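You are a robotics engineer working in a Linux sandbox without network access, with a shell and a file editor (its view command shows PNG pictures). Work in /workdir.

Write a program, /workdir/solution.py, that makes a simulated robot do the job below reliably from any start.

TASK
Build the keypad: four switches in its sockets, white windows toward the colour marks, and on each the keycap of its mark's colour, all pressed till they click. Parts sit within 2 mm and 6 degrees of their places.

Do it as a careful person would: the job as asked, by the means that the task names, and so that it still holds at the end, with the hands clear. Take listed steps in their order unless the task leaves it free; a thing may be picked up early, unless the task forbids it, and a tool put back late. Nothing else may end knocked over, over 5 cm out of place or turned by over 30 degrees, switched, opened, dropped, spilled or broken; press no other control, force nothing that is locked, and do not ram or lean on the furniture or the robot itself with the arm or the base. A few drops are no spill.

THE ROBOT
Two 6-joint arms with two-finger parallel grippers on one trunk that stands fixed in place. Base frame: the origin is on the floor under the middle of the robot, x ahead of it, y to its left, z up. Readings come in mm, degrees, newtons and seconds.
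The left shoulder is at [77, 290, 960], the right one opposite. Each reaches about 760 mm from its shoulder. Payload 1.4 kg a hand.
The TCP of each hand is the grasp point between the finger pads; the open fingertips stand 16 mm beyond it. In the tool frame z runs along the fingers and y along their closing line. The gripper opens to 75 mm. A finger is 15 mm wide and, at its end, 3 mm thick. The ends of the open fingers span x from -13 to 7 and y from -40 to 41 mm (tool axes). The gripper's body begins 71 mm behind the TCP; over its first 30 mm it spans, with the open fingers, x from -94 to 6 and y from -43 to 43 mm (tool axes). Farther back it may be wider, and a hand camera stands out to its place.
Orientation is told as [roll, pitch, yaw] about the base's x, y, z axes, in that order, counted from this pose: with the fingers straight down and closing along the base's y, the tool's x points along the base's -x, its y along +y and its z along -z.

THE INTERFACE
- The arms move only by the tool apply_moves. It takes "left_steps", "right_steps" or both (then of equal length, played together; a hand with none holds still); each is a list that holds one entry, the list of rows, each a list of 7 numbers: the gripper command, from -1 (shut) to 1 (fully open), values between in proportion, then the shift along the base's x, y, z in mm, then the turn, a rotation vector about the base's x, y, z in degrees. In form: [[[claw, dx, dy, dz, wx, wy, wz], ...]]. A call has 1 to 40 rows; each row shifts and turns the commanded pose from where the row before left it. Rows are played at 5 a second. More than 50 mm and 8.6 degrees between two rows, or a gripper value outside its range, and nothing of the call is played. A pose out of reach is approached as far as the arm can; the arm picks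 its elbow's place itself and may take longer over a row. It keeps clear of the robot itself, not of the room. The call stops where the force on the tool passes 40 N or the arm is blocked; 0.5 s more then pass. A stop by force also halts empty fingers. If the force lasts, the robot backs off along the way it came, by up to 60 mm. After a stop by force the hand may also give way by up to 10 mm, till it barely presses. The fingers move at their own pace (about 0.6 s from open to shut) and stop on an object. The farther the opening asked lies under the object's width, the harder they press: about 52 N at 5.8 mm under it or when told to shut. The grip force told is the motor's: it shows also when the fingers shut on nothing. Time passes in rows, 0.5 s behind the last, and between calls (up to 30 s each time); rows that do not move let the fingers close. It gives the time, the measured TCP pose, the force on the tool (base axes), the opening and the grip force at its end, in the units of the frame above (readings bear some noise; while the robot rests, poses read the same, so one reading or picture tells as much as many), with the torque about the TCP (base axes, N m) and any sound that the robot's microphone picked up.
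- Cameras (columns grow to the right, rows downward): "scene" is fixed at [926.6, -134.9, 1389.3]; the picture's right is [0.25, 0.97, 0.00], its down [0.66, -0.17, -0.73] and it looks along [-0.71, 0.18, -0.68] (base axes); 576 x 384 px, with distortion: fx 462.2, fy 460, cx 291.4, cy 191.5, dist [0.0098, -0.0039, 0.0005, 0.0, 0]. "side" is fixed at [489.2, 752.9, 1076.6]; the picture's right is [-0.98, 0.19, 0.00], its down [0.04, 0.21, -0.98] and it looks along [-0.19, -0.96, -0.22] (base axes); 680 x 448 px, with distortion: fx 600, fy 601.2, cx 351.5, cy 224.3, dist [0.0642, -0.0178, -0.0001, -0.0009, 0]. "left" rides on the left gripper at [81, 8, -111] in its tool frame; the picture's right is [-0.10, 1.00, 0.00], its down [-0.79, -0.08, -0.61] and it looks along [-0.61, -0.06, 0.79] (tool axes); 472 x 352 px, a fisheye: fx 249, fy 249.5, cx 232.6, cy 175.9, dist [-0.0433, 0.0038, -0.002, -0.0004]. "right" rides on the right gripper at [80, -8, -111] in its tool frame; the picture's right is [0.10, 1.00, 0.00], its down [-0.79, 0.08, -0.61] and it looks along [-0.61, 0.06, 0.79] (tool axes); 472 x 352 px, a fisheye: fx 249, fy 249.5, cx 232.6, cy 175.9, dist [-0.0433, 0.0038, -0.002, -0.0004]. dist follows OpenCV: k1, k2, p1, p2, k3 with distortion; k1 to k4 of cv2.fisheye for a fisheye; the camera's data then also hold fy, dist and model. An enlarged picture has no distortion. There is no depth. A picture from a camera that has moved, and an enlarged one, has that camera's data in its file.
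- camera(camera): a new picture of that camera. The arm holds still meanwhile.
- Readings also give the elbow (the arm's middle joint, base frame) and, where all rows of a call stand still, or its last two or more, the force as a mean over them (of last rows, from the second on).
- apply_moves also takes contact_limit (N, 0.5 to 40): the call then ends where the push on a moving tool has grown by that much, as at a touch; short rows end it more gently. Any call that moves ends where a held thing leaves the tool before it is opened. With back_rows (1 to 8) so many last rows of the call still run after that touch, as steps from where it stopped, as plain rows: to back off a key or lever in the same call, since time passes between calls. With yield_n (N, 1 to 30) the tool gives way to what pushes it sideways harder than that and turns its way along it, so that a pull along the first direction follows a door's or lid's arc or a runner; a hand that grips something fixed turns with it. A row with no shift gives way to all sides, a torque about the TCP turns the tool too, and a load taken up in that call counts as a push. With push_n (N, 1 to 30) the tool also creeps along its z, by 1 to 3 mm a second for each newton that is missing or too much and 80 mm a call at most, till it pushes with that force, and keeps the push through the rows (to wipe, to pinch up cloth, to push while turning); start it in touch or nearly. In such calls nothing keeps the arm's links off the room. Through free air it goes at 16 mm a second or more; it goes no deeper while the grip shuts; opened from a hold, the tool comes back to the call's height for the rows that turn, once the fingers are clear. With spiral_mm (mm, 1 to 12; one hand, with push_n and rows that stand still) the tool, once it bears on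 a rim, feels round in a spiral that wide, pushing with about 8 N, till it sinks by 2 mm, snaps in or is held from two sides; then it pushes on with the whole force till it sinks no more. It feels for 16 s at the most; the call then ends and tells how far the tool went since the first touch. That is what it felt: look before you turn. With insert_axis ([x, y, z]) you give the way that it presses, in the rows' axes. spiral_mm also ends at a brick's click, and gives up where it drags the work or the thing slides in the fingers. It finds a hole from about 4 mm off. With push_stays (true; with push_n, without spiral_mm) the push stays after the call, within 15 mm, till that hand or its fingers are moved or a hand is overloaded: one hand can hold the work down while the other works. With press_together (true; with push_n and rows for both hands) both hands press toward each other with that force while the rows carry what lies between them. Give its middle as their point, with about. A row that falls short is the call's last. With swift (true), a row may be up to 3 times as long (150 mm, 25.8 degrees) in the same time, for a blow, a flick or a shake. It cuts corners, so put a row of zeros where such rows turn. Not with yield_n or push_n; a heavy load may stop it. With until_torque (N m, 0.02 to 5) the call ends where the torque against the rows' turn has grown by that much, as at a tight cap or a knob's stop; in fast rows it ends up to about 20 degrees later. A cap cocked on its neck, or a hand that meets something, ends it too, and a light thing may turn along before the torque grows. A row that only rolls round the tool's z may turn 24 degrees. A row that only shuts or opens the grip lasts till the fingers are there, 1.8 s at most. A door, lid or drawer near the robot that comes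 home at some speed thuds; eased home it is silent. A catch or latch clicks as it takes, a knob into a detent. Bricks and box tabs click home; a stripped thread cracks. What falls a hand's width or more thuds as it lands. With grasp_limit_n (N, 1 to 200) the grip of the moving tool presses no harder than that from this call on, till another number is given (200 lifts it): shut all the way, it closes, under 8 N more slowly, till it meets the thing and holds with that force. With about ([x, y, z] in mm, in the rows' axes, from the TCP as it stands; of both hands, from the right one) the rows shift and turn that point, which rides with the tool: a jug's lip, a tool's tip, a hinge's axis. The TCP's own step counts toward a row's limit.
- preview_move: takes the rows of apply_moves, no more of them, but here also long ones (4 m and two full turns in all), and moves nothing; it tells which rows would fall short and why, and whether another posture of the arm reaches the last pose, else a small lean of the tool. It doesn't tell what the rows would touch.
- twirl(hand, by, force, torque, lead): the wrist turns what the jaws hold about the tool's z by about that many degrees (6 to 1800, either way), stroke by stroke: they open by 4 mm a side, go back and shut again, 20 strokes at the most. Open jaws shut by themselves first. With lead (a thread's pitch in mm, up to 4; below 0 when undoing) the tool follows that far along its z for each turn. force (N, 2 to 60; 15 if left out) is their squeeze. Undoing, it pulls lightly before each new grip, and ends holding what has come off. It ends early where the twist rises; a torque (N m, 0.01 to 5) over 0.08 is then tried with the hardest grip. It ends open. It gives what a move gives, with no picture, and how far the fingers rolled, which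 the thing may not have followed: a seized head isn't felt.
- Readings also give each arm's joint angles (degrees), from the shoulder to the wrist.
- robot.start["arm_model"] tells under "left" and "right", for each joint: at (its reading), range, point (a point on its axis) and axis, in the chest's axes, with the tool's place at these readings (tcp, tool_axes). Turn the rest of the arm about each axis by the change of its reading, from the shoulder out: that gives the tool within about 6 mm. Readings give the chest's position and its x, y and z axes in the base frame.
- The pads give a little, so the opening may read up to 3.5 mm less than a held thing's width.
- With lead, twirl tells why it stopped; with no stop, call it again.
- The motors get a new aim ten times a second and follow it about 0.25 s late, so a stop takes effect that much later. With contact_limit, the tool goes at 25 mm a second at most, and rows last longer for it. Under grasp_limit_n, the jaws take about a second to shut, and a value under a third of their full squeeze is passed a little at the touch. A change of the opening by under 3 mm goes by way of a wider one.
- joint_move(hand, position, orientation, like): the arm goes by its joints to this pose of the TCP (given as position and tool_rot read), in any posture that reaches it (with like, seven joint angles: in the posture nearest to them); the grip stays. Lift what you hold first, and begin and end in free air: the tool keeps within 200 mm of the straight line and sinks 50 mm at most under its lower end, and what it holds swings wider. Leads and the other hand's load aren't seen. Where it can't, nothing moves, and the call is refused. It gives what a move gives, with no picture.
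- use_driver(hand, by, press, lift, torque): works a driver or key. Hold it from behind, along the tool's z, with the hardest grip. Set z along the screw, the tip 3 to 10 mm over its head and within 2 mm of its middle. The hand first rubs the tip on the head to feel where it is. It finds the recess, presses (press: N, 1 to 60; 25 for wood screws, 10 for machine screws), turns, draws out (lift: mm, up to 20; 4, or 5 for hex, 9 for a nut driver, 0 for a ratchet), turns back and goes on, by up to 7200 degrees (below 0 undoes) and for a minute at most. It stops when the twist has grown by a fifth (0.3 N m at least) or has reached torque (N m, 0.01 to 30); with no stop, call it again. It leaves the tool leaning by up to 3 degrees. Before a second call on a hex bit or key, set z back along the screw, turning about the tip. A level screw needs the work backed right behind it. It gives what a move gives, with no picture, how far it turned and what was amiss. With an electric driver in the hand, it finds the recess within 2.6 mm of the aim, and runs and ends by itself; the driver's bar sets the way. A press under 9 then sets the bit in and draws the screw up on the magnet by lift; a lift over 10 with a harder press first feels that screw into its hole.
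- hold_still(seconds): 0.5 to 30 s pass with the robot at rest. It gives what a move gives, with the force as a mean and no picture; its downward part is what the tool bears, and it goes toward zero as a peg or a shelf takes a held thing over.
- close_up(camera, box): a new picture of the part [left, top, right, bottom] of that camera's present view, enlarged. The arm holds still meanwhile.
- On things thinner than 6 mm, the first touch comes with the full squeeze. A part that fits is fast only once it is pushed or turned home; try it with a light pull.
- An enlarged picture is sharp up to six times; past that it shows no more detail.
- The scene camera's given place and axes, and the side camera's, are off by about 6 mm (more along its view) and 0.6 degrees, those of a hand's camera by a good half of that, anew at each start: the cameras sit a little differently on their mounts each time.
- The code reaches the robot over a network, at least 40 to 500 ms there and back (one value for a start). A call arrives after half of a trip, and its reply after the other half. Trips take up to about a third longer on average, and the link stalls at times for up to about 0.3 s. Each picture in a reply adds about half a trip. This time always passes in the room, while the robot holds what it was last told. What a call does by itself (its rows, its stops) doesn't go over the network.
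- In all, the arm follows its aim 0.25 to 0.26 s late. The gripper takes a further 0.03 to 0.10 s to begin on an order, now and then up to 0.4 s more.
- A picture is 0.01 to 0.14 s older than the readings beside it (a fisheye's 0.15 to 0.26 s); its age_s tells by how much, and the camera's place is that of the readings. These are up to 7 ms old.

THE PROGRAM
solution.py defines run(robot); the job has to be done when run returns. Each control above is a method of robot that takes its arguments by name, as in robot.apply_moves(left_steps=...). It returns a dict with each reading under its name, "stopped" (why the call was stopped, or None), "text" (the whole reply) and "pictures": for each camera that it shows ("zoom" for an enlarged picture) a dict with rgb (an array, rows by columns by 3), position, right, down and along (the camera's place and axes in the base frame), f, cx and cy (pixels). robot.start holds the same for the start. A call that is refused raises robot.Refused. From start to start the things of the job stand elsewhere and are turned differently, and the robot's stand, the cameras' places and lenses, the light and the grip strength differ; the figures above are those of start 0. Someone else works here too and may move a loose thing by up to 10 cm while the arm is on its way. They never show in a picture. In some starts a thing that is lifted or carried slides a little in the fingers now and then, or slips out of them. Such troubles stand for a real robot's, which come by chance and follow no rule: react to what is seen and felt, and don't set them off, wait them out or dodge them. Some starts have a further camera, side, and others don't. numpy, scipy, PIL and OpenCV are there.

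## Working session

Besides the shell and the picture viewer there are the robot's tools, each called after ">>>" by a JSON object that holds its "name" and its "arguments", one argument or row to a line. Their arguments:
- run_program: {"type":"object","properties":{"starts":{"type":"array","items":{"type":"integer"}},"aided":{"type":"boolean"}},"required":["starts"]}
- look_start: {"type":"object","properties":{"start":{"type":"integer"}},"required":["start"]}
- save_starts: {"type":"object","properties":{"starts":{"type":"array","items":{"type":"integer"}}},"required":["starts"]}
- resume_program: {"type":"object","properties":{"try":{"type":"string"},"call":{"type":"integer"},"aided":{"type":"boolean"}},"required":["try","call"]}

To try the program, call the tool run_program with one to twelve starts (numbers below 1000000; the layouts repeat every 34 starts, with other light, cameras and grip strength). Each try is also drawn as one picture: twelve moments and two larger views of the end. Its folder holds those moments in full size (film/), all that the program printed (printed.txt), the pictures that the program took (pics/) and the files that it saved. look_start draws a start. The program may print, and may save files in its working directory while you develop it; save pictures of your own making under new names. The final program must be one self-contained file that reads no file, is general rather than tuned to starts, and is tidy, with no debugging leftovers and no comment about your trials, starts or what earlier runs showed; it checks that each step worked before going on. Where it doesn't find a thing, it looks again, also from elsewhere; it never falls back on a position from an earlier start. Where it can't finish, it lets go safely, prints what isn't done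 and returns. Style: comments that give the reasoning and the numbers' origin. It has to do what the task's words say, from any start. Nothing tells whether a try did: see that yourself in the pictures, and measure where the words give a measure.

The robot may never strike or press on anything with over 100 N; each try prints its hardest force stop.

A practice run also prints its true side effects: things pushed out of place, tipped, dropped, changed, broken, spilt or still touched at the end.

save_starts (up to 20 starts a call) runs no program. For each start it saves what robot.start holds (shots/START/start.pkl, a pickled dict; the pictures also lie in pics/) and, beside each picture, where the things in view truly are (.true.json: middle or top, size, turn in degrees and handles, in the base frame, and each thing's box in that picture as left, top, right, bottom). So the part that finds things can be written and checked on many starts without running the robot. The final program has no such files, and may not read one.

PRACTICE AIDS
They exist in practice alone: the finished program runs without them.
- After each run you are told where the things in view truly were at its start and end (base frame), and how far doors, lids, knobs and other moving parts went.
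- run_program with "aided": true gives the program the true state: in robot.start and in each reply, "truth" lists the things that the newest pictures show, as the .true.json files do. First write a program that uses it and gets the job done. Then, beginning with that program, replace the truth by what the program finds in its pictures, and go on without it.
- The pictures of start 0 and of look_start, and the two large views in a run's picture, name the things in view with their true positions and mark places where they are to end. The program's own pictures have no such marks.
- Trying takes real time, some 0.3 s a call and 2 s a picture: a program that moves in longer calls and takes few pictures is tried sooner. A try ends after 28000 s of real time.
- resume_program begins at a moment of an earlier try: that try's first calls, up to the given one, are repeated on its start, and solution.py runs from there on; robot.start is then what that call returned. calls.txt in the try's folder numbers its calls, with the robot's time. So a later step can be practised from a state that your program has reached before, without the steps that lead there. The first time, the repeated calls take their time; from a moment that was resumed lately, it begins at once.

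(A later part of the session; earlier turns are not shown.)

```bash
cd /workdir; cat src/7_job.py
```

```text
# -------------------------------------------------------------------------------------- job

def box_round(point, half, height=0):
    return point + np.array(list(product((-half, half), (-half, half), (-height, height))))


class Job:
    # Middles of wide views, each about 340 mm across, that together cover the arms' reach.
    VIEWS = ((430, 150), (280, 170), (590, 170), (430, -90), (280, -90), (590, -90))
    MORE_VIEWS = ((500, 320), (350, 330), (360, 40), (520, 20), (660, 40), (500, -220), (330, -220))
    SETBACKS = 24  # three for each part: past that, trying on is unlikely to help

    def __init__(self, robot):
        self.troubles = (Setback, robot.Refused)
        self.calibration = Calibration()
        self.left, self.right = self.arms = [Arm(robot, name, self.calibration) for name in ("left", "right")]
        self.bench = Bench(self.calibration)
        self.out = list(self.arms)  # the arms that are not parked
        self.case_lost = True
        self.lost_at = None    # where a part was last seen that has gone missing
        self.vain_searches = 0
        self.step = None       # the step under way
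        self.hold = None       # its part's pose in the hand's frame, while it is held
        self.standing = False  # whether that part has been let go in its place, but is not yet known to be home

    def use(self, arm):
        for other in self.out:
            if other is not arm:
                other.park()
        self.out = [arm]
        return arm

    def wanted(self):
        """The kinds of part still to be seated, each with its socket's place along the row."""
        done = [(part.kind, part.pose[0, 3]) for part in self.bench.seated]
        pairs = [(SWITCH, x) for x in KEY_X] + [(CAPS[hue], x) for hue, x in zip(self.bench.marks or HUES, KEY_X)]
        return [pair for pair in pairs if pair not in done]

    # ---- finding things

    def wide_views(self, first=None):
        """Wide pictures of the table, each with its arm; later rounds look from other sides."""
        self.bench.fresh[:] = False
        for swing, middles in ((0, self.VIEWS), (45, self.MORE_VIEWS + self.VIEWS), (-45, self.VIEWS)):
            for x, y in ([] if first is None else [first]) + list(middles):
                target = np.array([x, y, self.calibration.table])
                arm = self.left if y > 30 else self.right
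                pose = arm.viewpoint(target, 300, swing)
                if pose is not None:
                    self.use(arm).travel(pose)
                    arm.set_opening(75)
                    yield arm, arm.look(box_round(target, 150))

    def see_case(self, arm, reach, seat=None):
        """Measure the case afresh, where it lies within reach of its known place; a reach of 0 follows it closely."""
        bench, solids = self.bench, self.bench.keypad()
        if seat is None:
            frame = apply(bench.case, ring(44 + reach / 2, 20 + reach / 2, 0))
        else:  # the key with its neighbours' marks, and what is above it
            frame = np.vstack([np.clip(ring(28, 20, 0, x=seat[0, 3], y=2), -44, 44), [seat[0, 3], SOCKET_Y, 22]])
            frame = np.vstack([apply(bench.case, frame), apply(arm.pose, ring(10, 10, 6))])
        picture = arm.look(frame)
        others = [pair for part in bench.loose if bench.on_case(place(part.pose)) for pair in placed(part.kind.solids, part.pose)]
        if self.hold is not None:
            others += placed(self.step.part.kind.solids, arm.pose @ self.hold)
        if reach:
            start = picture.slide(solids[1:], [bench.case], reach, others)[0][1]
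            seen = picture.fit(solids, bench.case, [10, 10, 10, 3, 3, 8], others, start, reaches=(16, 12, 8, 6, 4, 3, 2, 2))
        else:
            seen = picture.fit(solids, bench.case, [2, 2, 1, 0.4, 0.4, 1], others, reaches=(16, 10, 6, 4, 3, 2, 2))
            if seen.share < 0.65:
                return self.see_case(arm, 10, seat)
        self.case_lost = seen.share < 0.6
        if self.case_lost:
            raise Setback("the case is not where it was")
        bench.case = seen.pose
        return picture, seen

    def calibrate(self, arm, seen):
        """Learn from a view of the case. That shifts the hand's believed pose, and the case's with it."""
        relative = inv(arm.pose) @ seen.pose
        self.calibration.learn(arm, seen)
        self.bench.case = arm.pose @ relative

    def find_case(self):
        bench = self.bench
        for arm, picture in self.wide_views(None if bench.marks is None else place(bench.case)[:2]):
            guess = bench.spot_case(picture)
            if guess is None:
                continue
            patches = np.array([apply(guess, ring(3, 2, 0, x=x, y=MARK_Y)) for x in KEY_X])
            features = colour_features(picture.sample(picture.project(patches)).mean(1))
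            marks = [min(HUES, key=lambda hue: mismatch(feature, hue)) for feature in features]
            if len(set(marks)) < 4 or marks != (bench.marks or marks):
                continue
            bench.case, bench.case_solids = guess, case_shape(marks)
            try:
                seen = self.see_case(arm, 8)[1]
            except Setback:
                continue
            self.calibration.loosen_case(100)
            self.calibrate(arm, seen)
            bench.marks = marks
            bench.footholds += list(apply(bench.case, ring(45, 20, 0))[:, :2])
            return
        raise Setback("the case is nowhere to be seen")

    def prepare(self, arm):
        """Get to know an arm: where its camera sits, and how it errs in several postures over the case."""
        for swing in (0, 50, -50):
            pose = arm.viewpoint(place(self.bench.case), 190, swing)
            if pose is not None:
                self.use(arm).travel(pose)
                arm.set_opening(50)
                if arm.mount_share < 0.9:
                    arm.find_fingertips()
                picture, seen = self.see_case(arm, 25)
                arm.tint = picture.tint
                self.calibrate(arm, seen)
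        if not arm.mount_share:
            raise Setback(f"the {arm.name} camera does not make out its fingertips")

    def survey(self):
        """Look over the table till all parts that are still wanted have been found."""
        bench = self.bench
        kinds = [kind for kind, _ in self.wanted()]

        def missing():
            return [kind for kind in dict.fromkeys(kinds) if kinds.count(kind) > sum(part.kind is kind for part in bench.loose)]

        def new(spot):
            return all(norm(place(part.pose)[:2] - spot) > 12 for part in bench.loose)

        if not missing() or self.vain_searches > 2:
            return
        for arm, picture in self.wide_views(self.lost_at):
            for kind in missing():
                for spot in bench.spot_parts(picture, kind):
                    if kind in missing() and new(spot):
                        close = arm.look(box_round(np.r_[spot, self.calibration.table + 8], 22))
                        pose = bench.identify(close, kind, spot, 8)
                        if pose is not None and new(place(pose)[:2]):
                            bench.loose.append(Part(kind, pose))
                            bench.footholds.append(place(pose)[:2])
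            bench.chart(picture)
            if not missing():
                return
        self.vain_searches += 1
        print("Not found:", ", ".join(kind.name for kind in missing()))

    def see_part(self, arm, part, reach, turned=False):
        """Measure a loose part afresh. If it is not there, it is struck from the list."""
        bench, kind = self.bench, part.kind
        picture = arm.look(box_round(place(part.pose), 10 + reach, 6))
        others = bench.scene(part)
        lean = 0.6 if tilt(part.pose) < 5 else 3
        expected = part.pose if lean > 1 else shift(*place(part.pose)) @ turn(z=heading(part.pose))
        guesses = [expected @ turn(z=side) for side in (kind.sides if turned else (0,))]
        starts = [picture.slide(kind.solids, guesses, reach, others)[0][1]] + [expected] * (not turned)
        seen = max((picture.fit(kind.solids, shift(*place(expected) - place(start)) @ start,
                                [reach, reach, 1 + reach / 5, lean, lean, 4], others, start) for start in starts),
                   key=lambda fit: fit.share)
        pose = seen.pose if seen.share > 0.66 else bench.identify(picture, kind, place(part.pose)[:2], reach, part)
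        if pose is None:
            bench.loose.remove(part)
            self.lost_at = place(part.pose)[:2]
            raise Setback(f"the {kind.name} is not where it was")
        part.pose = pose

    def see_held(self, picture, others=(), fresh=False):
        """Measure the held part's pose in the hand, and tell whether it was made out."""
        arm, solids = self.step.arm, self.step.part.kind.solids
        expected = arm.pose @ self.hold

        def shifted(guess, slack):
            return picture.fit(solids, guess, [2, 2, 0.5] + [slack] * 3, others, axes=picture.pose)

        # The fingers hide too much of it to tell its distance well, so that is kept unless it has slid.
        seen = picture.fit(solids, expected, [0.7, 0.7, 0.15, 1, 1, 1], others, axes=picture.pose)
        if fresh or seen.share < 0.6 or norm(place(seen.pose) - place(expected)) > 0.8:
            fits = [shifted(seen.pose, 1.5), shifted(picture.slide(solids, [expected], 6, others)[0][1], 1.5)]
            seen = max(fits + [seen] * (not fresh), key=lambda fit: fit.share)
        if seen.share < 0.55:
            swings = [arm.pose @ turn(y=angle) @ self.hold for angle in (-8, 8, -16, 16, -25, 25, -35, 35)]
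            turned = max((shifted(guess, 4) for _, guess in picture.slide(solids, swings, 6, others)[:4]), key=lambda fit: fit.share)
            seen = turned if turned.share > seen.share + 0.1 else seen
        if seen.share > 0.45:
            self.hold = inv(arm.pose) @ seen.pose
        return seen.share > 0.45

    def see_seated(self, arm, kind, seat, others):
        """Where a part stands that should be in this seat, and the step from the seat to there; or None twice."""
        picture, _ = self.see_case(arm, 0, seat)
        home = self.bench.case @ seat
        seen = picture.fit(kind.solids, shift(z=0.5) @ home, [0.7, 0.7, 2, 2, 2, 3], others, reaches=(12, 8, 6, 4, 3, 2, 2))
        return (seen.pose, gap(home, seen.pose)) if seen.share > 0.55 else (None, None)

    # ---- handling parts

    def pick(self):
        arm, part, kind, grasp = self.use(self.step.arm), self.step.part, self.step.part.kind, self.step.grasp
        planned = part.pose
        arm.travel(shift(z=HOVER) @ planned @ grasp)
        arm.set_opening(kind.width + SLACK)
        self.see_part(arm, part, 14, turned=True)
        change = gap(planned, part.pose)
        if norm(change[:2]) > 12 or norm(change[3:]) > 12:
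            raise Setback(f"the {kind.name} lies otherwise than it did")
        arm.stroke(shift(z=14) @ part.pose @ grasp)
        self.see_part(arm, part, 4)
        miss = gap(arm.pose, part.pose @ grasp)
        for _ in range(4):
            arm.stroke(nudge(arm.pose, miss * [0.6, 0.6, 1, 0.6, 0.6, 0.6]))
            self.see_part(arm, part, 3)
            miss = gap(arm.pose, part.pose @ grasp)
            if norm(miss[:2]) < 1.8 and abs(miss[2]) < 1.2:
                break
            arm.rise(12)
            miss[2] = 0.6 * miss[2] - 12
        else:
            raise Setback(f"the fingers do not get round the {kind.name}")
        arm.set_opening(0)
        if not arm.holds(kind):
            raise Setback(f"the fingers shut to {arm.opening:.1f} mm on the {kind.name}")
        # The pads have squared the part and brought it midway between them.
        hold = inv(arm.pose) @ part.pose
        hold[1, 3] = 0
        closing = hold[:3, abs(hold[1, :3]).argmax()]
        self.hold = nudge(hold, np.r_[0, 0, 0, np.degrees(np.cross(closing, [0, np.sign(closing[1]), 0]))])
        self.bench.loose.remove(part)
        arm.clicked = False
        arm.rise(HOVER, rest=2)
        self.see_held(arm.look(box_round(place(arm.pose @ self.hold), 13, 6)), self.bench.scene(), fresh=True)

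    def let_go(self, pose):
        """Leave the held part where it stands, at this pose, and lift the fingers clear of it."""
        arm, part = self.step.arm, self.step.part
        arm.set_opening(part.kind.width + SLACK - 3)
        part.pose, self.hold = pose, None
        self.bench.loose.append(part)
        arm.rise(HOVER, rest=2)

    def put_down(self, target):
        arm, part = self.step.arm, self.step.part
        arm.travel(shift(z=HOVER) @ target @ inv(self.hold))
        picture = arm.look(np.vstack([box_round(place(target), 28), box_round(place(arm.pose), 10)]))
        self.see_held(picture)
        picture.fingers += placed(part.kind.solids, arm.pose @ self.hold)
        bare, visible = self.bench.chart(picture)
        near = norm(self.bench.grid - place(target)[:2], axis=-1) < 16
        if (near & visible & ~bare).sum() > 0.25 * near.sum():
            self.bench.bare[near], self.bench.clutter[near] = False, True
            raise Setback(f"something lies where the {part.kind.name} was to be put down")
        arm.stroke(shift(z=6) @ target @ inv(self.hold))
        # The table has taken the part when the hand no longer follows its aim; friction alone makes 2 mm of lag.
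        lags = [place(arm.pose)[2]]
        while lags[-1] < min(lags) + 3 and len(lags) < 12:
            arm.rise(-2)
            lags.append(place(arm.pose)[2] + 2 * len(lags))
        arm.rise(2)  # a switch stands on little, and tips if it is let go under load
        self.let_go(shift(*place(arm.pose @ self.hold)[:2] - place(target)[:2]) @ target)
        self.see_part(arm, part, 14)

    def insert(self):
        """Lower the held part into its place and let go of it there."""
        arm, kind, seat, bench = self.step.arm, self.step.part.kind, self.step.seat, self.bench
        rim = kind.rim - kind.seat

        def measure(reach):
            picture, seen = self.see_case(arm, reach, seat)
            if not self.see_held(picture, placed(bench.keypad(), bench.case)):
                raise Setback(f"the {kind.name} is not made out between the fingers")
            miss = gap(arm.pose @ self.hold, bench.case @ seat)
            if reach:
                self.calibrate(arm, seen)
            return miss

        def check_hold():
            # Fingertips that reach over 3.5 mm below a switch's flange meet the case before it is well in.
            hand = seat @ inv(self.hold)
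            if (arm.lowest(hand) < -3.5 or not PITCHES[0] - 4 < pitch_of(hand) < PITCHES[1] + 4
                    or arm.joints.margin(np.array([bench.case, shift(z=HOVER) @ bench.case]) @ hand).min() < -1):
                raise Setback(f"the {kind.name} has shifted in the fingers too far to be seated")

        def lower(miss, height, gain):
            check_hold()
            step = miss * [gain, gain, 1, 0.7, 0.7, 0.7] + [0, 0, height, 0, 0, 0]
            arm.stroke(nudge(arm.pose @ self.hold, step) @ inv(self.hold))

        check_hold()
        arm.travel(bench.case @ shift(z=rim + 20) @ seat @ inv(self.hold))
        miss = measure(12)
        for _ in range(3):  # a large error is put right while still well above
            lower(miss, rim + 11, 1)
            miss = measure(0)
            if norm(miss[:2]) < 2 and norm(miss[3:]) < 2:
                break
            arm.rise(9)
            miss[2] -= 9
        # Each stroke's miss is part chance, so only a share of it is made up in the next.
        lower(miss, rim + 3.5, 0.6)
        miss = measure(0)
        along = arm.pose[:3, 0] * [1, 1, 0]  # the camera judges distance least well, so later tries probe along it
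        for probe in (0, 0, 0, 1, -1.5, 2, -2):
            lower(miss * [0.5, 0.5, 1, 1, 1, 1] + np.r_[probe * along, 0, 0, 0], -1, 1)
            if arm.clicked:
                break
            miss = measure(0)
            if -miss[2] < rim - 1.3 and norm(miss[:2]) < 2.5:
                break
            arm.rise(11 - miss[2])
            miss[2] -= 10
        else:
            raise Setback(f"the {kind.name} does not go in")
        self.standing = True
        self.let_go(bench.case @ seat)

    def press(self):
        """Press the part that stands in its place with the shut fingertips till it clicks, and see that it is home."""
        arm, part, kind, seat, bench = self.use(self.step.arm), self.step.part, self.step.part.kind, self.step.seat, self.bench
        hand = seat @ self.step.grasp
        finger = shift(*place(seat)) @ turn(z=heading(hand)) @ fingertip(max(0, pitch_of(hand)), kind.points[:, 2].max())
        self.calibration.loosen_case(2)
        if norm(place(arm.pose) - place(bench.case @ finger)) > 40:
            arm.travel(bench.case @ shift(z=18) @ finger)
        for limit in (20, 28, 34, None):  # newtons; the arm stops by itself at 40
            arm.set_opening(kind.width + SLACK)
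            part.pose = bench.case @ seat
            pose, error = self.see_seated(arm, kind, seat, bench.scene(part))
            in_place = pose is not None and norm(error[:2]) < 2 and norm(error[3:]) < 6
            # Unlatched, a part stands 1.3 mm high; so one that a firm press has left flush is home, heard or not.
            if arm.clicked and (in_place or limit != 20) or in_place and limit is None and error[2] < 0.6:
                bench.loose.remove(part)
                bench.seated.append(Part(kind, seat))
                self.standing = False
                return
            if not arm.clicked and (limit is None or not in_place or error[2] > kind.rim - kind.seat - 1):
                self.standing = False
                part.pose = part.pose if pose is None else pose
                self.see_part(arm, part, 14)
                raise Setback(f"the {kind.name} does not latch in its place")
            arm.set_opening(0)
            arm.stroke(bench.case @ shift(z=4) @ finger)
            idle, sunk = arm.force[2], 0
            while not arm.clicked and arm.force[2] - idle < limit and sunk < 8 + 1.3 * limit:
                arm.rise(-3, stride=3)
                sunk += 3
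            arm.rise(sunk + 14)

    def clear_hands(self):
        """After a setback: put down what is held, but never lift a part that has latched."""
        if self.hold is None:
            for arm in self.out:
                if 2 < arm.opening and arm.claw < -0.9:
                    arm.set_opening(arm.opening + SLACK)
            return
        arm, part = self.step.arm, self.step.part
        arm.set_opening(0)
        if not arm.holds(part.kind):
            self.hold, self.lost_at = None, place(arm.pose)[:2]
        elif arm.clicked and self.step.seat is not None:
            self.standing = True
            self.let_go(self.bench.case @ self.step.seat)
        else:
            self.put_down(resting_place(self.step, self.hold, self.bench))

    # ---- the whole job

    def next_step(self):
        """The easiest step for any part whose turn it is: all switches come before the caps."""
        wanted = self.wanted()
        wanted = [pair for pair in wanted if pair[0] is SWITCH] or wanted
        steps = [plan(part, [x for kind, x in wanted if kind is part.kind], self.arms, self.bench)
                 for part in self.bench.loose if any(kind is part.kind for kind, _ in wanted)]
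        steps = [step for step in steps if step]
        if not steps:
            self.bench.loose.clear()  # so that they are looked for anew
            raise Setback("no part that is wanted lies within reach")
        return min(steps, key=lambda step: step.cost)

    def check(self):
        """A last look at the whole keypad: each cap is to be on its key, as low as its latch lets it."""
        arm, bench = self.out[0], self.bench
        pose = arm.viewpoint(place(bench.case), 170)
        if pose is not None:
            arm.travel(pose)
        arm.set_opening(75)
        self.see_case(arm, 12)
        for cap in [part for part in bench.seated if part.kind is not SWITCH]:
            rest = [pair for part in bench.seated if part is not cap for pair in placed(part.kind.solids, bench.case @ part.pose)]
            pose, error = self.see_seated(arm, cap.kind, cap.pose, rest + placed(bench.case_solids, bench.case))
            if pose is None or norm(error[:3]) > 2 or norm(error[3:]) > 6:
                print(f"The {cap.kind.name} clicked, but is not seen to sit right.")

    def build(self):
        if self.case_lost:
            self.find_case()
        for arm in sorted(self.arms, key=lambda arm: arm not in self.out):
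            if not arm.mount_share:
                self.prepare(arm)
        if self.standing:
            self.press()
        while self.wanted():
            self.survey()
            self.step = self.next_step()
            try:
                self.pick()
                if self.step.seat is None:
                    self.put_down(self.step.target)
                else:
                    self.insert()
                    self.press()
            except Setback:
                self.step.arm.mishaps.append(self.step.arm.pose)
                raise
        self.check()

    def attempt(self, *actions):
        try:
            for action in actions:
                action()
            return True
        except self.troubles as trouble:
            print("Setback:", trouble)
            return False

    def work(self):
        any(self.attempt(self.clear_hands, self.build) for _ in range(self.SETBACKS))
        any(self.attempt(self.clear_hands) for _ in range(4))
        for arm in self.out:
            self.attempt(arm.park)
        undone = [kind.name for kind, _ in self.wanted()]
        print("Not seated: " + ", ".join(undone) if undone else "All four switches and keycaps are home.")


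def run(robot):
    Job(robot).work()
```

```bash
cd /workdir/dev; cat build.py rec.py trace.py lib.py sm.py ov.py rc.py ed.py
```

```text
"""build.py [extra files]: concatenates src modules (+ extras) into solution.py"""
import sys,glob,os
src=sorted(glob.glob('/workdir/src/[0-9]*.py'))
t=''.join(open(f).read() for f in src)+''.join('\n'+open('/workdir/dev/'+f).read() for f in sys.argv[1:])
compile(t,'solution.py','exec'); open('/workdir/solution.py','w').write(t.rstrip('\n')+'\n')
print(len(t.splitlines()),'lines')
# ---- development wrapper (never part of the final program)
import pickle, time, traceback
np.set_printoptions(precision=2,suppress=True,linewidth=170)
_dbg=open('dbg.txt','w'); _N=[0]
def dbg(*a): print('[%d]'%_N[0],*a,file=_dbg,flush=True)
def _strip(r):
    r=dict(r); r['pictures']={k:{a:b for a,b in p.items() if a!='rgb'} for k,p in (r.get('pictures') or {}).items()}; return r
class Rec:
    def __init__(s,robot): s._r=robot; s.start=robot.start; s.Refused=robot.Refused; s.calls=[]
    def __getattr__(s,n):
        def call(**k):
            r=getattr(s._r,n)(**k); _N[0]+=1; s.calls.append((n,k,_strip(r)))
            if r.get('stopped'): dbg('STOP',r['stopped'])
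            if r.get('heard'): dbg('HEARD',r['heard'])
            return r
        return call
    def save(s): pickle.dump(dict(start=s.start,calls=s.calls),open('rec.pkl','wb'))
def overlay(p,items,tag='',others=()):
    im=np.clip(p.image*[170,125,110],0,255).astype(np.uint8)
    for i,(solids,pose) in enumerate(items):
        oth=[q for j,(a,b) in enumerate(items) if j!=i for q in placed(a,b)]+list(others)
        P,N,F=p.outline(solids,pose,oth)
        if not len(P): continue
        uv=p.project(P); off,w=p.edges(uv,N,F,2)
        for u,r,ww in zip(uv,off,w): cv2.circle(im,tuple(np.round(u).astype(int)),0,(0,255,255) if abs(r)<1.2 and ww>.15 else (255,0,255),-1)
    cv2.imwrite('o%03d_%s.jpg'%(_N[0],tag),im[:,:,::-1],[1,92])
def _wrap(cls,name,after=None,before=None):
    f=getattr(cls,name)
    def g(self,*a,**k):
        if before: before(self,*a,**k)
        r=f(self,*a,**k)
        if after: after(r,self,*a,**k)
        return r
    setattr(cls,name,g)
def _v(x): return ' '.join('%.1f'%v for v in x)
def _p(M): return '(%.0f %.0f %.1f h%.0f t%.0f)'%(*place(M),heading(M),tilt(M))
_fits=[]; _J=[None]; _pics=[]
_wrap(Job,'__init__',lambda r,j,robot:_J.__setitem__(0,j))
def _fit(r,p,solids,expected,slack,others=(),*a,**k): _fits.append((p,solids,r,others)); del _fits[:-30]
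_wrap(Picture,'fit',_fit)
def _lk(r,a,points):
    j=_J[0]; b=j.bench
    _pics.append(dict(n=_N[0],arm=a.name,pose=a.pose,mount=a.mount,opening=a.opening,tint=a.tint,hold=j.hold,case=b.case,table=j.calibration.table,
      part=j.step and (j.step.part.kind.name,j.step.part.pose),seat=j.step and j.step.seat,seated=[(p.kind.name,p.pose) for p in b.seated],loose=[(p.kind.name,p.pose) for p in b.loose]))
_wrap(Arm,'look',_lk)
def _best(tag,n=1,pose=None):
    F=[f for f in _fits if f[0] is _fits[-1][0]] if _fits else []
    if pose is not None: F=[f for f in F if np.allclose(f[2].pose,pose,atol=1e-4)] or F
    if not F: return -1
    p,so,r,oth=F[-1]
    overlay(p,[(so,r.pose)],tag,oth)
    return r.share
_c=[None]; _m={}
_wrap(Arm,'find_fingertips',lambda r,a:dbg('fingertips',a.name,'%.2f'%max(f[2].share for f in _fits[-4:]),_v(gap(_m[a.name],a.mount))),lambda a:_m.setdefault(a.name,a.mount))
_wrap(Bench,'spot_case',lambda r,b,p:dbg('spot_case',r is not None and _p(r)))
def _idb(*a,**k): _fits.clear()
_wrap(Bench,'identify',lambda r,b,p,kind,spot,*a:dbg('identify',kind.name,_v(spot),r is not None and _p(r),'%.2f'%_best('id',pose=r)),_idb)
def _scb(j,arm,reach,key=None): _c[0]=j.bench.case
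def _sc(r,j,arm,reach,key=None):
    s=_best('case')
    if reach or s<.75: dbg('case',arm.name,'%.2f'%s,_v(gap(_c[0],j.bench.case)))
_wrap(Job,'see_case',_sc,_scb)
def _spb(j,arm,part,reach,**k): _c[0]=part.pose
_wrap(Job,'see_part',lambda r,j,arm,part,reach,**k:dbg(' part','%.2f'%_best('part',pose=part.pose),_v(gap(_c[0],part.pose)),'| miss',_v(gap(arm.pose,part.pose@j.step.grasp)[:3])),_spb)
def _shb(j,p,o=(),**k): _c[0]=j.hold
def _sh(r,j,p,o=(),**k):
    s=j.step; r=s.arm.pose@j.hold; e=gap(s.target if s.seat is None else j.bench.case@s.seat,r); R=j.bench.case[:3,:3]
    dbg(' held','%.2f'%_best('held',pose=r),_v(gap(_c[0],j.hold)),'| at',_v(np.r_[e[:3]@R,e[3:]@R]) if norm(e[:2])<15 else '','F%.0f'%s.arm.force[2])
_wrap(Job,'see_held',_sh,_shb)
def _ns(r,j):
    H=r.part.pose@r.grasp; H2=r.target@r.grasp
    dbg('STEP',r.part.kind.name,_p(r.part.pose),r.arm.name,'pitch %.0f>%.0f'%(pitch_of(H),pitch_of(H2)),'table' if r.seat is None else 'key%.0f'%(r.seat[0,3]/19.05+1.5),_p(r.target),'cost %.1f'%r.cost,'t%.0f'%r.arm.reply['clock'])
_wrap(Job,'next_step',_ns)
_wrap(Arm,'set_opening',lambda r,a,mm:mm==0 and a.opening>3 and dbg(' grip',a.opening))
def _ss(r,j,arm,kind,seat,others):
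    R=j.bench.case[:3,:3]; e=r[1]; dbg(' seat',kind.name,'clicked' if arm.clicked else 'open','%.2f'%_best('seat'),e is not None and _v(np.r_[e[:3]@R,e[3:]@R]))
_wrap(Job,'see_seated',_ss)
def _prs(r,j): dbg('SEATED',j.step.part.kind.name,'Fmax %.0f'%_F[0]); _F[0]=0
_wrap(Job,'press',_prs)
_F=[0]
def _tk(r,a,reply): _F[0]=max(_F[0],a.force[2])
_wrap(Arm,'take',_tk)
def _sb(s,m): Exception.__init__(s,m); dbg('SETBACK',m,'%.2f'%_best('fail'))
Setback.__init__=_sb
_run=run
def run(robot):
    r=Rec(robot); t0=time.time()
    try: _run(r)
    except Exception: dbg(traceback.format_exc()); print('CRASH')
    finally:
        r.save(); pickle.dump(_pics,open('looks.pkl','wb')); dbg('END',[k.name for k,_ in _J[0].wanted()],'cpu %.0f real %.0f'%(time.process_time(),time.time()-t0))
import glob,pickle,sys
for _f in sorted(glob.glob('/workdir/src/[0-9]*.py')): exec(compile(open(_f).read(),_f,'exec'))
np.set_printoptions(precision=2,suppress=True,linewidth=170)
from mont import mont,bright
lay=pickle.load(open('/workdir/dev/lay.pkl','rb'))
def start(s): return pickle.load(open(f'/workdir/shots/{s}/start.pkl','rb'))
def draw(p,items,k=1.,others=()):
    im=np.clip(p.image*[170,125,110],0,255).astype(np.uint8); im=cv2.resize(im,None,fx=k,fy=k,interpolation=cv2.INTER_CUBIC)
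    for i,(solids,pose) in enumerate(items):
        oth=[q for j,(a,b) in enumerate(items) if j!=i for q in placed(a,b)]+list(others)
        P,N,F=p.outline(solids,pose,oth)
        if not len(P): continue
        uv=p.project(P); off,w=p.edges(uv,N,F,2)
        for u,r,ww in zip(uv,off,w): cv2.circle(im,tuple(np.round((u+.5)*k-.5).astype(int)),int(k>1.5),(0,255,255) if abs(r)<1.2 and ww>.15 else (255,0,255),-1)
    return im
import json,os,time
KINDS={k.name:k for k in [SWITCH]+list(CAPS.values())}
class Look:
    def __init__(s,d,f,truth): s.__dict__.update(d); s.f=f; s.truth=truth
    @property
    def pic(s):
        d=json.load(open(s.f[:-4]+'.json')); d['rgb']=cv2.imread(s.f)[:,:,::-1]
        return Picture(d,s.pose@s.mount,placed(finger_shape(s.opening),s.pose),s.tint)
    def bench(s):
        c=Calibration(); c.state[-2]=s.table+18; b=Bench(c); b.case=s.case; b.marks=list(HUES); b.case_solids=case_shape(HUES)
        b.seated=[Part(KINDS[n],p) for n,p in s.seated]; b.loose=[Part(KINDS[n],p) for n,p in s.loose]; return b
    def true(s,name,at):
        c=[t for t in s.truth or [] if t['name'].endswith(name) and 'centre' in t]
        return min(c,key=lambda t:norm(np.array(t['centre'])-at[:3])) if c else None
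def looks(run):
    run=glob.glob('/workdir/runs/%s'%run)[0]; L=pickle.load(open(run+'/looks.pkl','rb')); R=pickle.load(open(run+'/rec.pkl','rb'))['calls']
    F=sorted(glob.glob(run+'/pics/*zoom.png'),key=lambda f:int(os.path.basename(f).split('_')[0])); F=F[len(F)-len(L):]
    return {l['n']:Look(l,f,R[l['n']-1][2].get('truth')) for l,f in zip(L,F)}
def fv(x): return ' '.join('%.1f'%v for v in x)
"""sm.py run: summary of traced runs"""
import sys,glob,re,pickle,numpy as np
for d in sorted(glob.glob('/workdir/runs/%s*'%sys.argv[1]),key=lambda d:(d.split('/')[-1][:3],int(d.split('start')[-1]))):
    T=open(d+'/dbg.txt').read().splitlines(); s=''; 
    for l in T:
        if ' STEP ' in l: s+=' '+l.split()[2][0].upper()+('t' if ' table ' in l else '')+('r' if ' right ' in l else ''); n=0
        elif ' held ' in l and re.search(r'at \S+ \S+ (\S+)',l) and l.split('| at ')[1].count(' ')>3 and s and 't' not in s.split()[-1]:
            z=float(l.split('| at ')[1].split()[2])
            if z<(6 if s.split()[-1][0]=='S' else 4.8) : s+='.'
        elif 'SETBACK' in l: s+='!'
        elif 'SEATED' in l: s+='+'
    print(d.split('/')[-1],s,'|',T[-1].split('END')[-1],'ids %d'%sum('identify' in l for l in T))
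    for l in T:
        if re.search('SETBACK|STOP|Traceback|Error',l) or 'HEARD' in l and 'snap' not in l: print('     ',l[:150])
"""ov.py [cN] [sN] run:pat,pat ... : montage of overlays"""
import sys,glob,cv2,os
from mont import mont
a=sys.argv[1:]; cols=5; size=360
if a[0].startswith('c'): cols=int(a[0][1:]); a=a[1:]
if a[0].startswith('s'): size=int(a[0][1:]); a=a[1:]
F=[]
for x in a:
    r,ps=x.split(':'); r=r.replace('/','_start')
    for p in ps.split(','):
        n=p.rstrip('abcdefghijklmnopqrstuvwxyz'); F+=sorted(glob.glob('/workdir/runs/%s/o%s_%s*.jpg'%(r,n.zfill(3),p[len(n):])))
mont([cv2.imread(f)[:,:,::-1] for f in F],min(cols,len(F)),size,labels=[f.split('start')[-1].replace('/o',':')[:-4] for f in F])
"""rc.py run a b : list of calls"""
import sys,glob,pickle,numpy as np
np.set_printoptions(precision=1,suppress=True,linewidth=170)
R=pickle.load(open(glob.glob('/workdir/runs/%s*'%sys.argv[1])[0]+'/rec.pkl','rb'))
last={}
for i,(n,k,r) in enumerate(R['calls'],1):
    if n=='apply_moves':
        h='left' if 'left_steps' in k else 'right'; rows=np.array(k[h+'_steps'][0]); p=np.r_[r[h+'_position'],r[h+'_tool_rot']]
        if int(sys.argv[2])<=i<=int(sys.argv[3]): print(i,h[0],len(rows),'claw %.2f'%rows[-1,0],rows[:,1:4].sum(0),'->',(p-last.get(h,p))[:3],p,'F',np.array(r[h+'_ft_force']),'op',r[h+'_opening'],r.get('heard') or '',r['stopped'] or '')
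        last[h]=p
def sub(f,*pairs):
    f=f if '/' in f else '/workdir/src/'+f
    t=open(f).read()
    for a,b in zip(pairs[::2],pairs[1::2]):
        assert t.count(a)==1,(f,a,t.count(a)); t=t.replace(a,b)
    open(f,'w').write(t)
def between(f,a,b,new):
    f=f if '/' in f else '/workdir/src/'+f
    t=open(f).read(); i=t.index(a); j=t.index(b,i) if b else len(t); open(f,'w').write(t[:i]+new+t[j:])
```

```bash
cd /workdir/dev; cat idb.py idr.py h.py; python3 - <<'E'
import re
t=open('sm.py').read()
t=t[:t.index("    for l in T:\n        if re.search('SETBACK")]+'''    G={}
    for l in T:
        if re.search('SETBACK|STOP|Traceback|Error',l) or 'HEARD' in l and 'snap' not in l:
            n,m=l.split('] ',1); m=re.sub(r' -?[\\d.]+$','',m).replace('SETBACK ','').replace('the ','')[:90]; G.setdefault(m,[]).append(n[1:])
    for m,n in G.items(): print('     ',m,','.join(n[:8]),'x%d'%len(n) if len(n)>8 else '')
'''
open('sm.py','w').write(t)
E
python3 sm.py 016
```

```text
import os; os.environ['OMP_NUM_THREADS']=os.environ['OPENBLAS_NUM_THREADS']='1'
from lib import *
import re; from multiprocessing import Pool
cv2.setNumThreads(1)
jobs=[]
for d in sorted(glob.glob('/workdir/runs/016_*')):
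    r=os.path.basename(d); L=looks(r); seen=[]
    for line in open(d+'/dbg.txt'):
        m=re.match(r'\[(\d+)\] identify (switch|\w+ keycap) (\S+) (\S+)',line)
        if m:
            l=L[int(m[1])]; spot=np.array([float(m[3]),float(m[4])]); k=m[2]
            if sum(kk==k and norm(s-spot)<8 and abs(c-place(l.pose)).max()<25 for kk,s,c in seen)>=1: continue
            seen.append((k,spot,place(l.pose))); jobs.append((r,l,k,spot))
def one(a):
    r,l,k,spot=a; kind=KINDS[k]; p=l.pic; b=l.bench(); b.loose=[q for q in b.loose if norm(place(q.pose)[:2]-spot)>12]; oth=b.scene(); floor=l.table+18*b.on_case(spot)
    t=l.true(k,np.r_[spot,757]); t=t if t and norm(np.array(t['centre'][:2])-spot)<22 else None; out=[]
    for tilts in (kind.rests[:1],kind.rests[1:]):
        rot=[turn(z=yaw)@turn(y=angle)@turn(z=side) for angle in tilts for side in kind.sides for yaw in range(0,360 if angle%180 else 90,15)]
        G=p.slide(kind.solids,[kind.resting(*spot,floor,R) for R in rot],10,oth); F=[]
        for sc,g in G[:4 if len(tilts)==1 else 10]:
            lean=1 if tilt(g)<1 else 4; f=p.fit(kind.solids,g,[5,5,4,lean,lean,8],oth); F.append((f.share,p.slide(kind.solids,[f.pose],0,oth)[0][0],f.pose))
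        out.append(F)
    return r,l.n,k,t,out,norm(place(p.pose)-np.r_[spot,757])
if __name__=='__main__':
    print(len(jobs)); R=Pool(2).map(one,jobs,4); pickle.dump(R,open('idb.pkl','wb'))
from lib import *
R=pickle.load(open('idb.pkl','rb')); G={}
for r,n,k,t,out,dist in R:
    u,o=[max(F,key=lambda f:f[0]+.5*f[1]) for F in out]
    cls=k[-6:]+(' none' if t is None else ' up' if t['tilt']<5 else ' tipped')
    e=None if t is None else (heading(u[2])-t['yaw']-180+45*(k!='switch'))%(360 if k=='switch' else 90)-45*(k!='switch')
    G.setdefault(cls,[]).append((u[0],u[1],o[0],o[1],u[0]+.5*u[1],o[0]+.5*o[1],r[9:]+':%d'%n,dist,e,tilt(o[2]),t and t['tilt']))
for c,V in sorted(G.items()):
    A=np.array([v[:6] for v in V]); print(c,len(V),'\n  min',A.min(0),'\n  med',np.median(A,0),'\n  max',A.max(0))
    if 'up' in c[-3:]: S=sorted(V,key=lambda v:v[4]-v[5])[:4]+[v for v in V if 6<v[8]%360<354]+sorted(V,key=lambda v:v[4])[:3]
    elif 'none' in c: S=sorted(V,key=lambda v:-max(v[4:6]))[:4]
    else: S=V
    for v in S: print('     ',np.array(v[:6]),v[6],'d%.0f'%v[7],v[8] and round(v[8]),'t%.0f'%v[9],v[10])
"""replay see_held chains: hold should stay put"""
from lib import *
class J(Job):
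    def __init__(s): pass
for run in sys.argv[1:]:
    L=looks(run); prev=None; chains=[]
    for n,l in L.items():
        if l.hold is None: prev=None; continue
        if prev is None: chains.append([]); 
        chains[-1].append(l); prev=l
    for ch in chains:
        j=J(); j.hold=ch[0].hold; k=KINDS[ch[0].part[0]]; out=[]; sh=[]
        for l in ch:
            arm=type('A',(),dict(pose=l.pose))(); j.step=Step(0,Part(k,None),arm,None,None,None); p=l.pic; b=l.bench()
            if l.seat is not None and norm(place(l.pose)-place(l.case))<70:
                b.case=p.fit(b.keypad(),l.case,[3,3,2,1,1,2],placed(k.solids,l.pose@j.hold),reaches=(16,10,6,4,3,2,2)).pose
            oth=b.scene(); j.see_held(p,oth,l is ch[0]); out.append(gap(ch[0].hold,j.hold)); sh.append(p.fit(k.solids,l.pose@j.hold,[.01]*6,oth,reaches=(2,)).share)
        out=np.array(out); t=ch[0].true(k.name,place(ch[0].pose))
        print(run[:11],ch[0].n,k.name[:6],'p%.0f'%pitch_of(ch[0].pose),'first',fv(out[0]),'| range',fv(np.ptp(out,axis=0)),'| share %.2f-%.2f'%(min(sh),max(sh)),'true tilt',t and t['tilt'],'est %.0f'%tilt(ch[0].pose@nudge(ch[0].hold,out[0])))
016_start0  Sr! S.+ S.+! St Sr.+ St St Sr..+ G.+ R! Yr.+ R! R! R! R! R! R! R! R! Rr..+ B! B! Br.+ |  [] cpu 147 real 1006 ids 53
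      switch is not where it was 63 
      no part that is wanted lies within reach 133 
      red keycap is not where it was 354,410,427,444,461,478,498,515 x9
      HEARD pop 560 
      blue keycap is not where it was 584,601 
016_start2  S.+ S! S! Sr.+ St! St St! St! St! St! St! St S! S.+ St St! St St! St! St! St! St! St! St! St! St! St! St! St! St St! St! |  ['switch', 'yellow keycap', 'blue keycap', 'red keycap', 'green keycap'] cpu 147 real 819 ids 43
      switch is not where it was 94,104,155,341,358,375,392,409 x9
      switch lies otherwise than it did 186,190,194,198,202,311,350,367 x14
      switch has shifted in fingers too far to be seated 240 
016_start3 ! Sr.......! Sr.+ Sr..+ S....+ Str Sr.+ Yr.+ Rr.+ Br.+ Gr.+ |  [] cpu 71 real 728 ids 13
      case is not where it was 21 
      switch does not go in 119 
016_start4  Sr! Sr.+ St Sr.......! Sr! Sr.+ St Sr.+ St Sr! Sr.......! Sr.......! Sr! Sr.+ Rr.+ Yt Yr.+ Gt Gr! Gr.+ Bt Br.+ |  [] cpu 138 real 1340 ids 31
      switch has shifted in fingers too far to be seated 89,228,501 
      switch does not go in 203,420,476 
      switch is not where it was 371 
      HEARD pop 610 
      green keycap is not where it was 719 
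016_start5  S.+ S.+ Sr.+ St St S.+ G.+ R.+ B..+ Y.+ |  [] cpu 78 real 671 ids 18
016_start6  Sr! Sr.+ Sr.+ St Sr! Sr! Sr! Sr! Sr! Sr! Sr! Sr! Sr! Sr! St Sr.+ St Sr....+ Rr.+ Yr.+ Gr.+ Bt Br.! Br.+ |  [] cpu 123 real 1017 ids 33
      switch is not where it was 71,181,198,215,232,247,264,279 x11
      blue keycap is not made out between fingers 609 
016_start7  S.+ S..+ S.......! S.+ S! S..+ Y.+ B! Br.+ Rr.+ Gr..+ |  [] cpu 97 real 730 ids 22
      switch does not go in 182 
      switch lies otherwise than it did 231 
      blue keycap is not where it was 313 
      HEARD pop 376 
016_start17  Sr..+ Sr! Sr!! Sr! Sr! Sr! Sr! Sr! Sr! Sr! Sr! Sr! Sr! Sr! Sr! Sr! Str Sr! Sr.......! Sr.+ Str St Sr! Sr! Sr! Sr! Sr! Sr! |  ['switch', 'switch', 'yellow keycap', 'blue keycap', 'red keycap', 'green keycap'] cpu 376 real 1427 ids 136
      switch is not where it was 107,153,166,179,196,221,236,261 x22
      switch has shifted in fingers too far to be seated 139 
      switch does not go in 518 
```

```bash
cd /workdir/dev; sed -n '/^\[8[0-9]\] STEP/,/^\[16[0-9]\]/p' ../runs/016_start3/dbg.txt | head -50; awk -F'[][]' '$2>=70 && $2<=175' ../runs/016_start3/dbg.txt | cut -c1-140
```

```text
[70] identify switch 594.0 108.0 False 0.23
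[71] identify switch 398.0 -6.0 (395 -10 751.5 h24 t0) 0.84
[72] identify yellow keycap 432.0 108.0 (435 107 742.5 h77 t1) 1.00
[73] identify blue keycap 344.0 130.0 (344 129 739.4 h84 t1) 1.00
[74] identify red keycap 414.0 -38.0 (417 -40 741.6 h40 t0) 1.00
[75] identify green keycap 336.0 44.0 (336 44 739.3 h79 t1) 1.00
[75] STEP switch (395 -10 751.5 h24 t0) right pitch 0>-0 key0 (499 -118 758.5 h119 t0) cost 0.0 t82
[81]  part 0.90 0.4 0.9 -3.1 0.1 0.2 -0.4 | miss 0.9 1.5 -33.4
[83]  part 0.92 -0.0 -0.5 -0.2 0.1 -0.2 -0.1 | miss -0.0 0.5 -15.9
[85]  part 0.93 -0.6 -0.0 -0.2 -0.0 -0.0 0.1 | miss -0.5 0.1 0.1
[86]  grip 14.7
[88]  held 0.93 1.0 -0.0 1.0 -1.0 -0.3 0.9 | at  F-1
[91] case right 0.84 -0.7 -1.9 0.8 -0.9 -0.9 -0.3
[91]  held 0.81 -0.0 0.1 0.0 0.3 -0.2 -0.2 | at 0.9 -1.9 25.2 0.8 -1.5 0.1 F0
[93]  held 0.74 -0.0 0.0 0.1 0.2 0.3 0.2 | at -1.9 1.0 14.1 0.7 -0.2 0.3 F0
[96]  held 0.80 -0.1 -0.1 -0.0 -0.2 0.0 -0.4 | at -0.4 0.1 16.9 -0.1 -0.1 -0.4 F-0
[98]  held 0.73 0.0 0.0 0.1 0.1 -0.0 -0.1 | at -0.3 -1.4 10.5 -0.1 -0.1 -0.5 F2
[100]  held 0.58 -0.0 -0.0 0.0 -0.2 0.1 -0.2 | at -0.4 -2.0 4.0 -0.3 0.9 -0.0 F7
[103]  held 0.71 -0.0 0.0 0.0 0.1 0.1 -0.0 | at 1.3 -0.7 3.7 0.2 0.6 -0.0 F8
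[106]  held 0.65 -0.1 -0.0 -0.0 0.1 0.2 -0.2 | at 0.8 -0.4 4.0 0.3 0.3 0.1 F6
[109]  held 0.66 -0.0 0.0 0.0 0.1 0.1 0.1 | at 0.6 -0.2 4.1 0.2 0.5 0.1 F6
[112]  held 0.63 0.0 0.0 0.0 0.1 -0.1 -0.2 | at 0.7 -0.6 4.0 0.3 -0.3 -0.3 F7
[115]  held 0.72 -0.0 -0.0 0.0 -0.1 -0.0 0.1 | at 1.0 -0.4 3.8 -0.3 -0.3 0.2 F8
[118]  held 0.63 0.0 -0.1 0.0 -0.4 -0.2 -0.2 | at 0.3 -2.0 4.5 -0.9 -0.3 0.0 F7
[119] SETBACK the switch does not go in 0.63
[120]  grip 14.7
[123]  held 0.82 0.1 0.1 -0.0 0.4 -0.5 0.1 | at  F-0
[133]  part 0.84 0.6 1.3 2.0 0.3 -0.2 -1.3 | miss -0.2 1.3 -23.0
[133] STEP switch (400 2 751.9 h-61 t0) right pitch 0>0 key0 (497 -119 758.8 h119 t0) cost 0.0 t238
[137]  part 0.85 -0.8 1.6 -0.3 0.0 -0.4 0.4 | miss -0.2 0.9 -31.6
[139]  part 0.85 -0.8 -0.3 -0.4 0.0 0.0 -0.0 | miss -1.3 -1.1 -14.2
[141]  part 0.81 0.2 -0.4 -0.1 -0.0 -0.1 0.0 | miss -0.7 -0.7 -0.2
[142]  grip 14.7
[144]  held 0.82 0.2 -0.0 -0.8 0.6 -1.3 -0.0 | at  F-1
[147] case right 0.92 0.7 -1.3 0.5 -0.5 0.8 0.3
[147]  held 0.76 -0.0 -0.0 -0.0 -0.5 -0.0 -0.4 | at 1.7 -0.8 26.5 -0.6 -0.1 -0.6 F1
[149]  held 0.76 0.0 0.1 0.1 0.1 -0.1 0.1 | at 0.3 0.3 16.2 -0.6 0.1 -0.6 F1
[151]  held 0.73 -0.0 0.0 0.0 0.0 0.0 0.1 | at -1.6 -0.6 8.6 -0.2 0.2 0.0 F0
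[153]  held 0.72 -0.0 -0.0 -0.0 0.1 -0.2 -0.1 | at -0.1 0.1 2.2 -0.6 0.2 -0.0 F4
[157]  seat switch open 0.94 0.4 -0.2 2.7 -1.6 -0.3 -0.1
[161] HEARD snap
[164]  seat switch clicked 0.96 0.5 -0.0 1.4 -1.7 0.1 -0.0
[164] SEATED switch Fmax 8
[164] STEP switch (383 53 748.0 h96 t0) right pitch 5>5 key1 (487 -101 762.2 h120 t1) cost 0.1 t290
[168]  part 0.86 -2.5 5.2 3.2 0.5 -0.2 0.7 | miss -2.1 3.9 -29.5
[170]  part 0.79 0.0 -0.3 0.6 -0.0 -0.0 -0.0 | miss -1.1 0.0 -14.4
[172]  part 0.73 -0.4 -0.4 -0.4 -0.0 0.0 -0.1 | miss -1.2 -0.1 -0.6
[173]  grip 14.7
[175]  held 0.79 1.9 -0.0 0.4 0.1 -0.7 -0.0 | at  F-0
```

```bash
cd /workdir/dev; awk -F'[][]' '$2>=60 && $2<=260' ../runs/016_start4/dbg.txt | cut -c1-140
```

```text
[61] identify switch 558.0 282.0 False 0.13
[62] identify switch 546.0 68.0 False 0.10
[63] identify switch 536.0 344.0 False 0.12
[64] identify switch 516.0 -22.0 False 0.04
[65] identify switch 776.0 270.0 False 0.00
[66] identify switch 650.0 316.0 False 0.43
[67] identify switch 612.0 344.0 False 0.26
[68] identify switch 160.0 -114.0 False 0.17
[69] identify switch 172.0 272.0 False 0.00
[70] identify green keycap 518.0 46.0 False 0.08
[75] identify switch 598.0 182.0 (600 181 755.4 h-72 t1) 0.81
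[76] identify green keycap 552.0 202.0 (556 201 747.9 h54 t0) 1.00
[76] STEP switch (428 114 755.6 h88 t2) right pitch 24>25 key0 (508 0 765.2 h67 t0) cost 2.5 t88
[82]  part 0.90 4.9 1.7 -0.0 0.9 1.2 -0.2 | miss 6.0 0.8 -29.2
[84]  part 0.83 1.4 -1.4 -0.2 0.0 0.0 -0.3 | miss 1.3 -0.5 -15.5
[86] identify switch 434.6 113.9 (435 114 755.4 h87 t0) 0.66
[86]  part 0.66 0.1 0.3 0.0 0.1 -0.0 0.1 | miss 0.6 -0.5 0.9
[87]  grip 14.6
[89]  held 0.61 1.3 -0.1 1.4 2.8 -0.4 -1.9 | at  F-1
[89] SETBACK the switch has shifted in the fingers too far to be seated 0.61
[90]  grip 14.6
[93]  held 0.87 0.0 -0.0 -0.0 0.2 0.1 0.1 | at  F1
[103]  part 0.97 0.7 0.7 -0.8 -0.4 -0.4 0.2 | miss 0.7 0.4 -23.1
[103] STEP switch (461 80 755.7 h30 t1) right pitch 25>25 key0 (508 0 765.2 h67 t0) cost 2.4 t242
[107]  part 0.97 0.8 -1.6 -0.7 0.1 0.2 -0.1 | miss -0.3 -2.9 -34.0
[109]  part 0.90 0.2 0.7 -0.3 0.0 -0.1 -0.0 | miss 0.9 1.7 -13.8
[111]  part 0.83 0.1 -0.1 0.1 0.1 -0.1 -0.2 | miss 0.1 1.0 -0.1
[112]  grip 14.6
[114]  held 0.72 -0.2 0.1 0.3 -1.5 1.2 1.8 | at  F-0
[117] case right 0.91 -1.3 0.9 -1.1 0.4 0.7 0.1
[117]  held 0.82 0.1 -0.0 0.2 -0.5 -1.7 -0.4 | at -0.4 -0.9 29.0 -1.0 -1.6 -0.5 F0
[119]  held 0.80 -0.1 -0.1 0.1 -0.4 -0.1 -0.3 | at 0.7 -1.0 16.0 -0.6 -0.7 -0.5 F0
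[121]  held 0.79 -0.0 -0.0 -0.0 -0.2 0.2 -0.0 | at 0.2 -0.2 7.8 -0.3 -0.1 -0.2 F0
[123]  held 0.74 0.0 0.0 0.0 0.1 -0.1 0.1 | at -0.1 -0.4 3.0 0.1 0.1 -0.1 F4
[127]  seat switch open 0.87 -0.4 0.2 1.6 -0.6 0.2 -0.1
[132] HEARD snap
[135]  seat switch clicked 0.96 -0.3 -0.1 0.4 -0.6 0.2 -0.0
[135] SEATED switch Fmax 5
[135] STEP switch (600 181 755.4 h-72 t1) left pitch 26>25 table (440 60 754.7 h-30 t0) cost 11.0 t191
[141]  part 0.92 -1.8 1.1 -2.0 0.7 0.9 0.2 | miss -6.0 1.6 -31.0
[143]  part 0.91 -0.6 -1.5 0.2 -0.0 0.0 -0.1 | miss 0.3 -1.1 -14.0
[145]  part 0.76 0.1 0.5 -0.3 0.0 -0.3 -0.0 | miss -0.1 -0.9 -0.4
[146]  grip 14.6
[148]  held 0.83 -0.2 0.0 0.1 0.2 0.6 -0.0 | at  F-1
[151]  held 0.84 0.1 0.0 0.0 0.2 -0.3 0.0 | at 0.6 1.0 31.2 0.1 -0.5 0.1 F-0
[162]  part 0.94 0.1 0.2 0.7 -0.2 -0.1 -0.2 | miss -0.5 -0.8 -24.0
[162] STEP switch (441 59 755.5 h-30 t0) right pitch 25>25 key1 (516 19 763.4 h68 t0) cost 3.7 t308
[168]  part 0.89 10.5 -1.8 -2.5 0.1 -0.4 -0.2 | miss 9.8 -1.4 -33.8
[170]  part 0.84 -0.2 -0.1 0.2 -0.2 0.1 -0.1 | miss 1.3 -1.6 -13.1
[172]  part 0.80 0.2 -0.2 -0.2 -0.3 -0.3 -0.1 | miss -1.3 -0.5 -0.9
[173]  grip 14.3
[175]  held 0.69 -0.1 -0.1 0.8 -4.8 -0.7 2.0 | at  F-2
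[178] case right 0.93 2.2 -1.0 -0.5 -0.2 -0.1 -0.2
[178]  held 0.73 -0.1 -0.1 -0.0 -0.1 0.5 0.1 | at -0.1 2.0 26.9 -0.1 0.0 0.2 F1
[180]  held 0.71 0.0 0.0 0.0 0.1 0.5 -0.1 | at -1.0 0.7 13.7 0.4 1.0 0.2 F1
[182]  held 0.78 0.0 -0.0 0.0 -0.4 -0.1 -0.3 | at 0.5 -0.5 7.0 -0.2 0.5 -0.2 F0
[184]  held 0.63 -0.0 -0.0 -0.0 0.1 -0.1 0.2 | at 0.2 0.1 4.1 -0.2 -0.1 0.0 F7
[187]  held 0.63 0.0 0.0 0.0 0.0 0.0 0.0 | at 0.5 -0.1 4.1 -0.1 -0.1 0.0 F6
[190]  held 0.64 0.0 0.0 0.0 -0.1 -0.2 0.0 | at 0.0 0.1 4.0 -0.2 -0.3 -0.1 F6
[193]  held 0.67 -0.0 -0.0 -0.0 0.1 0.1 -0.0 | at 0.4 0.4 4.2 0.2 -0.1 -0.1 F4
[196]  held 0.69 -0.0 0.0 -0.0 0.2 0.1 0.0 | at 0.2 0.4 4.3 0.4 -0.1 0.1 F4
[199]  held 0.65 0.0 -0.0 0.0 -0.2 -0.1 0.0 | at 0.1 0.0 4.2 0.2 0.0 0.1 F6
[202]  held 0.69 0.0 0.0 0.0 0.1 0.1 0.0 | at -0.2 0.3 4.1 0.1 -0.1 0.2 F5
[203] SETBACK the switch does not go in 0.69
[204]  grip 14.3
[207]  held 0.69 -0.0 0.0 -0.0 0.0 -0.2 -0.1 | at  F2
[217]  part 0.95 0.1 0.8 -1.6 -0.1 -0.4 0.2 | miss 1.0 1.1 -24.7
[217] STEP switch (462 61 755.7 h-30 t0) right pitch 30>30 key2 (523 36 766.2 h68 t0) cost 5.0 t468
[221]  part 0.89 0.0 0.3 0.4 0.0 0.1 0.0 | miss -0.5 0.2 -30.4
[223]  part 0.80 -0.7 0.6 -0.2 -0.1 -0.3 0.2 | miss -0.8 0.0 -14.9
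[225]  part 0.70 0.5 0.1 0.2 -0.1 -0.1 -0.2 | miss -1.2 -0.1 0.5
[226]  grip 14.6
[228]  held 0.74 0.1 0.0 0.4 2.0 -0.3 -1.5 | at  F-1
[228] SETBACK the switch has shifted in the fingers too far to be seated 0.73
[229]  grip 14.6
[232]  held 0.85 -0.0 -0.1 -0.0 0.1 0.2 -0.1 | at  F0
[243]  part 0.88 0.2 0.6 -1.2 -0.2 -0.3 0.2 | miss -0.6 0.3 -23.7
[243] STEP switch (461 61 756.1 h0 t0) right pitch 30>30 key2 (523 36 766.2 h68 t0) cost 3.5 t514
[247]  part 0.90 0.3 -0.9 -0.7 -0.1 0.1 -0.1 | miss 0.1 -1.8 -33.8
[249]  part 0.77 0.1 0.1 -0.3 0.0 -0.1 0.1 | miss 0.1 -0.2 -14.0
[251]  part 0.71 0.0 0.5 -0.1 0.1 -0.1 0.0 | miss 0.1 0.7 -0.1
[252]  grip 14.6
[254]  held 0.74 -0.3 -0.0 0.4 -1.2 -0.2 0.7 | at  F-1
[257] case right 0.85 -0.3 -0.8 -0.2 0.2 0.2 -0.1
[257]  held 0.73 -0.1 -0.0 -0.0 -0.2 -0.1 -0.1 | at 1.9 -0.1 27.8 -0.3 0.1 -0.0 F1
[259]  held 0.75 0.0 0.0 0.1 0.0 -0.6 -0.1 | at 0.6 0.5 14.8 -0.2 -0.5 -0.1 F1
```

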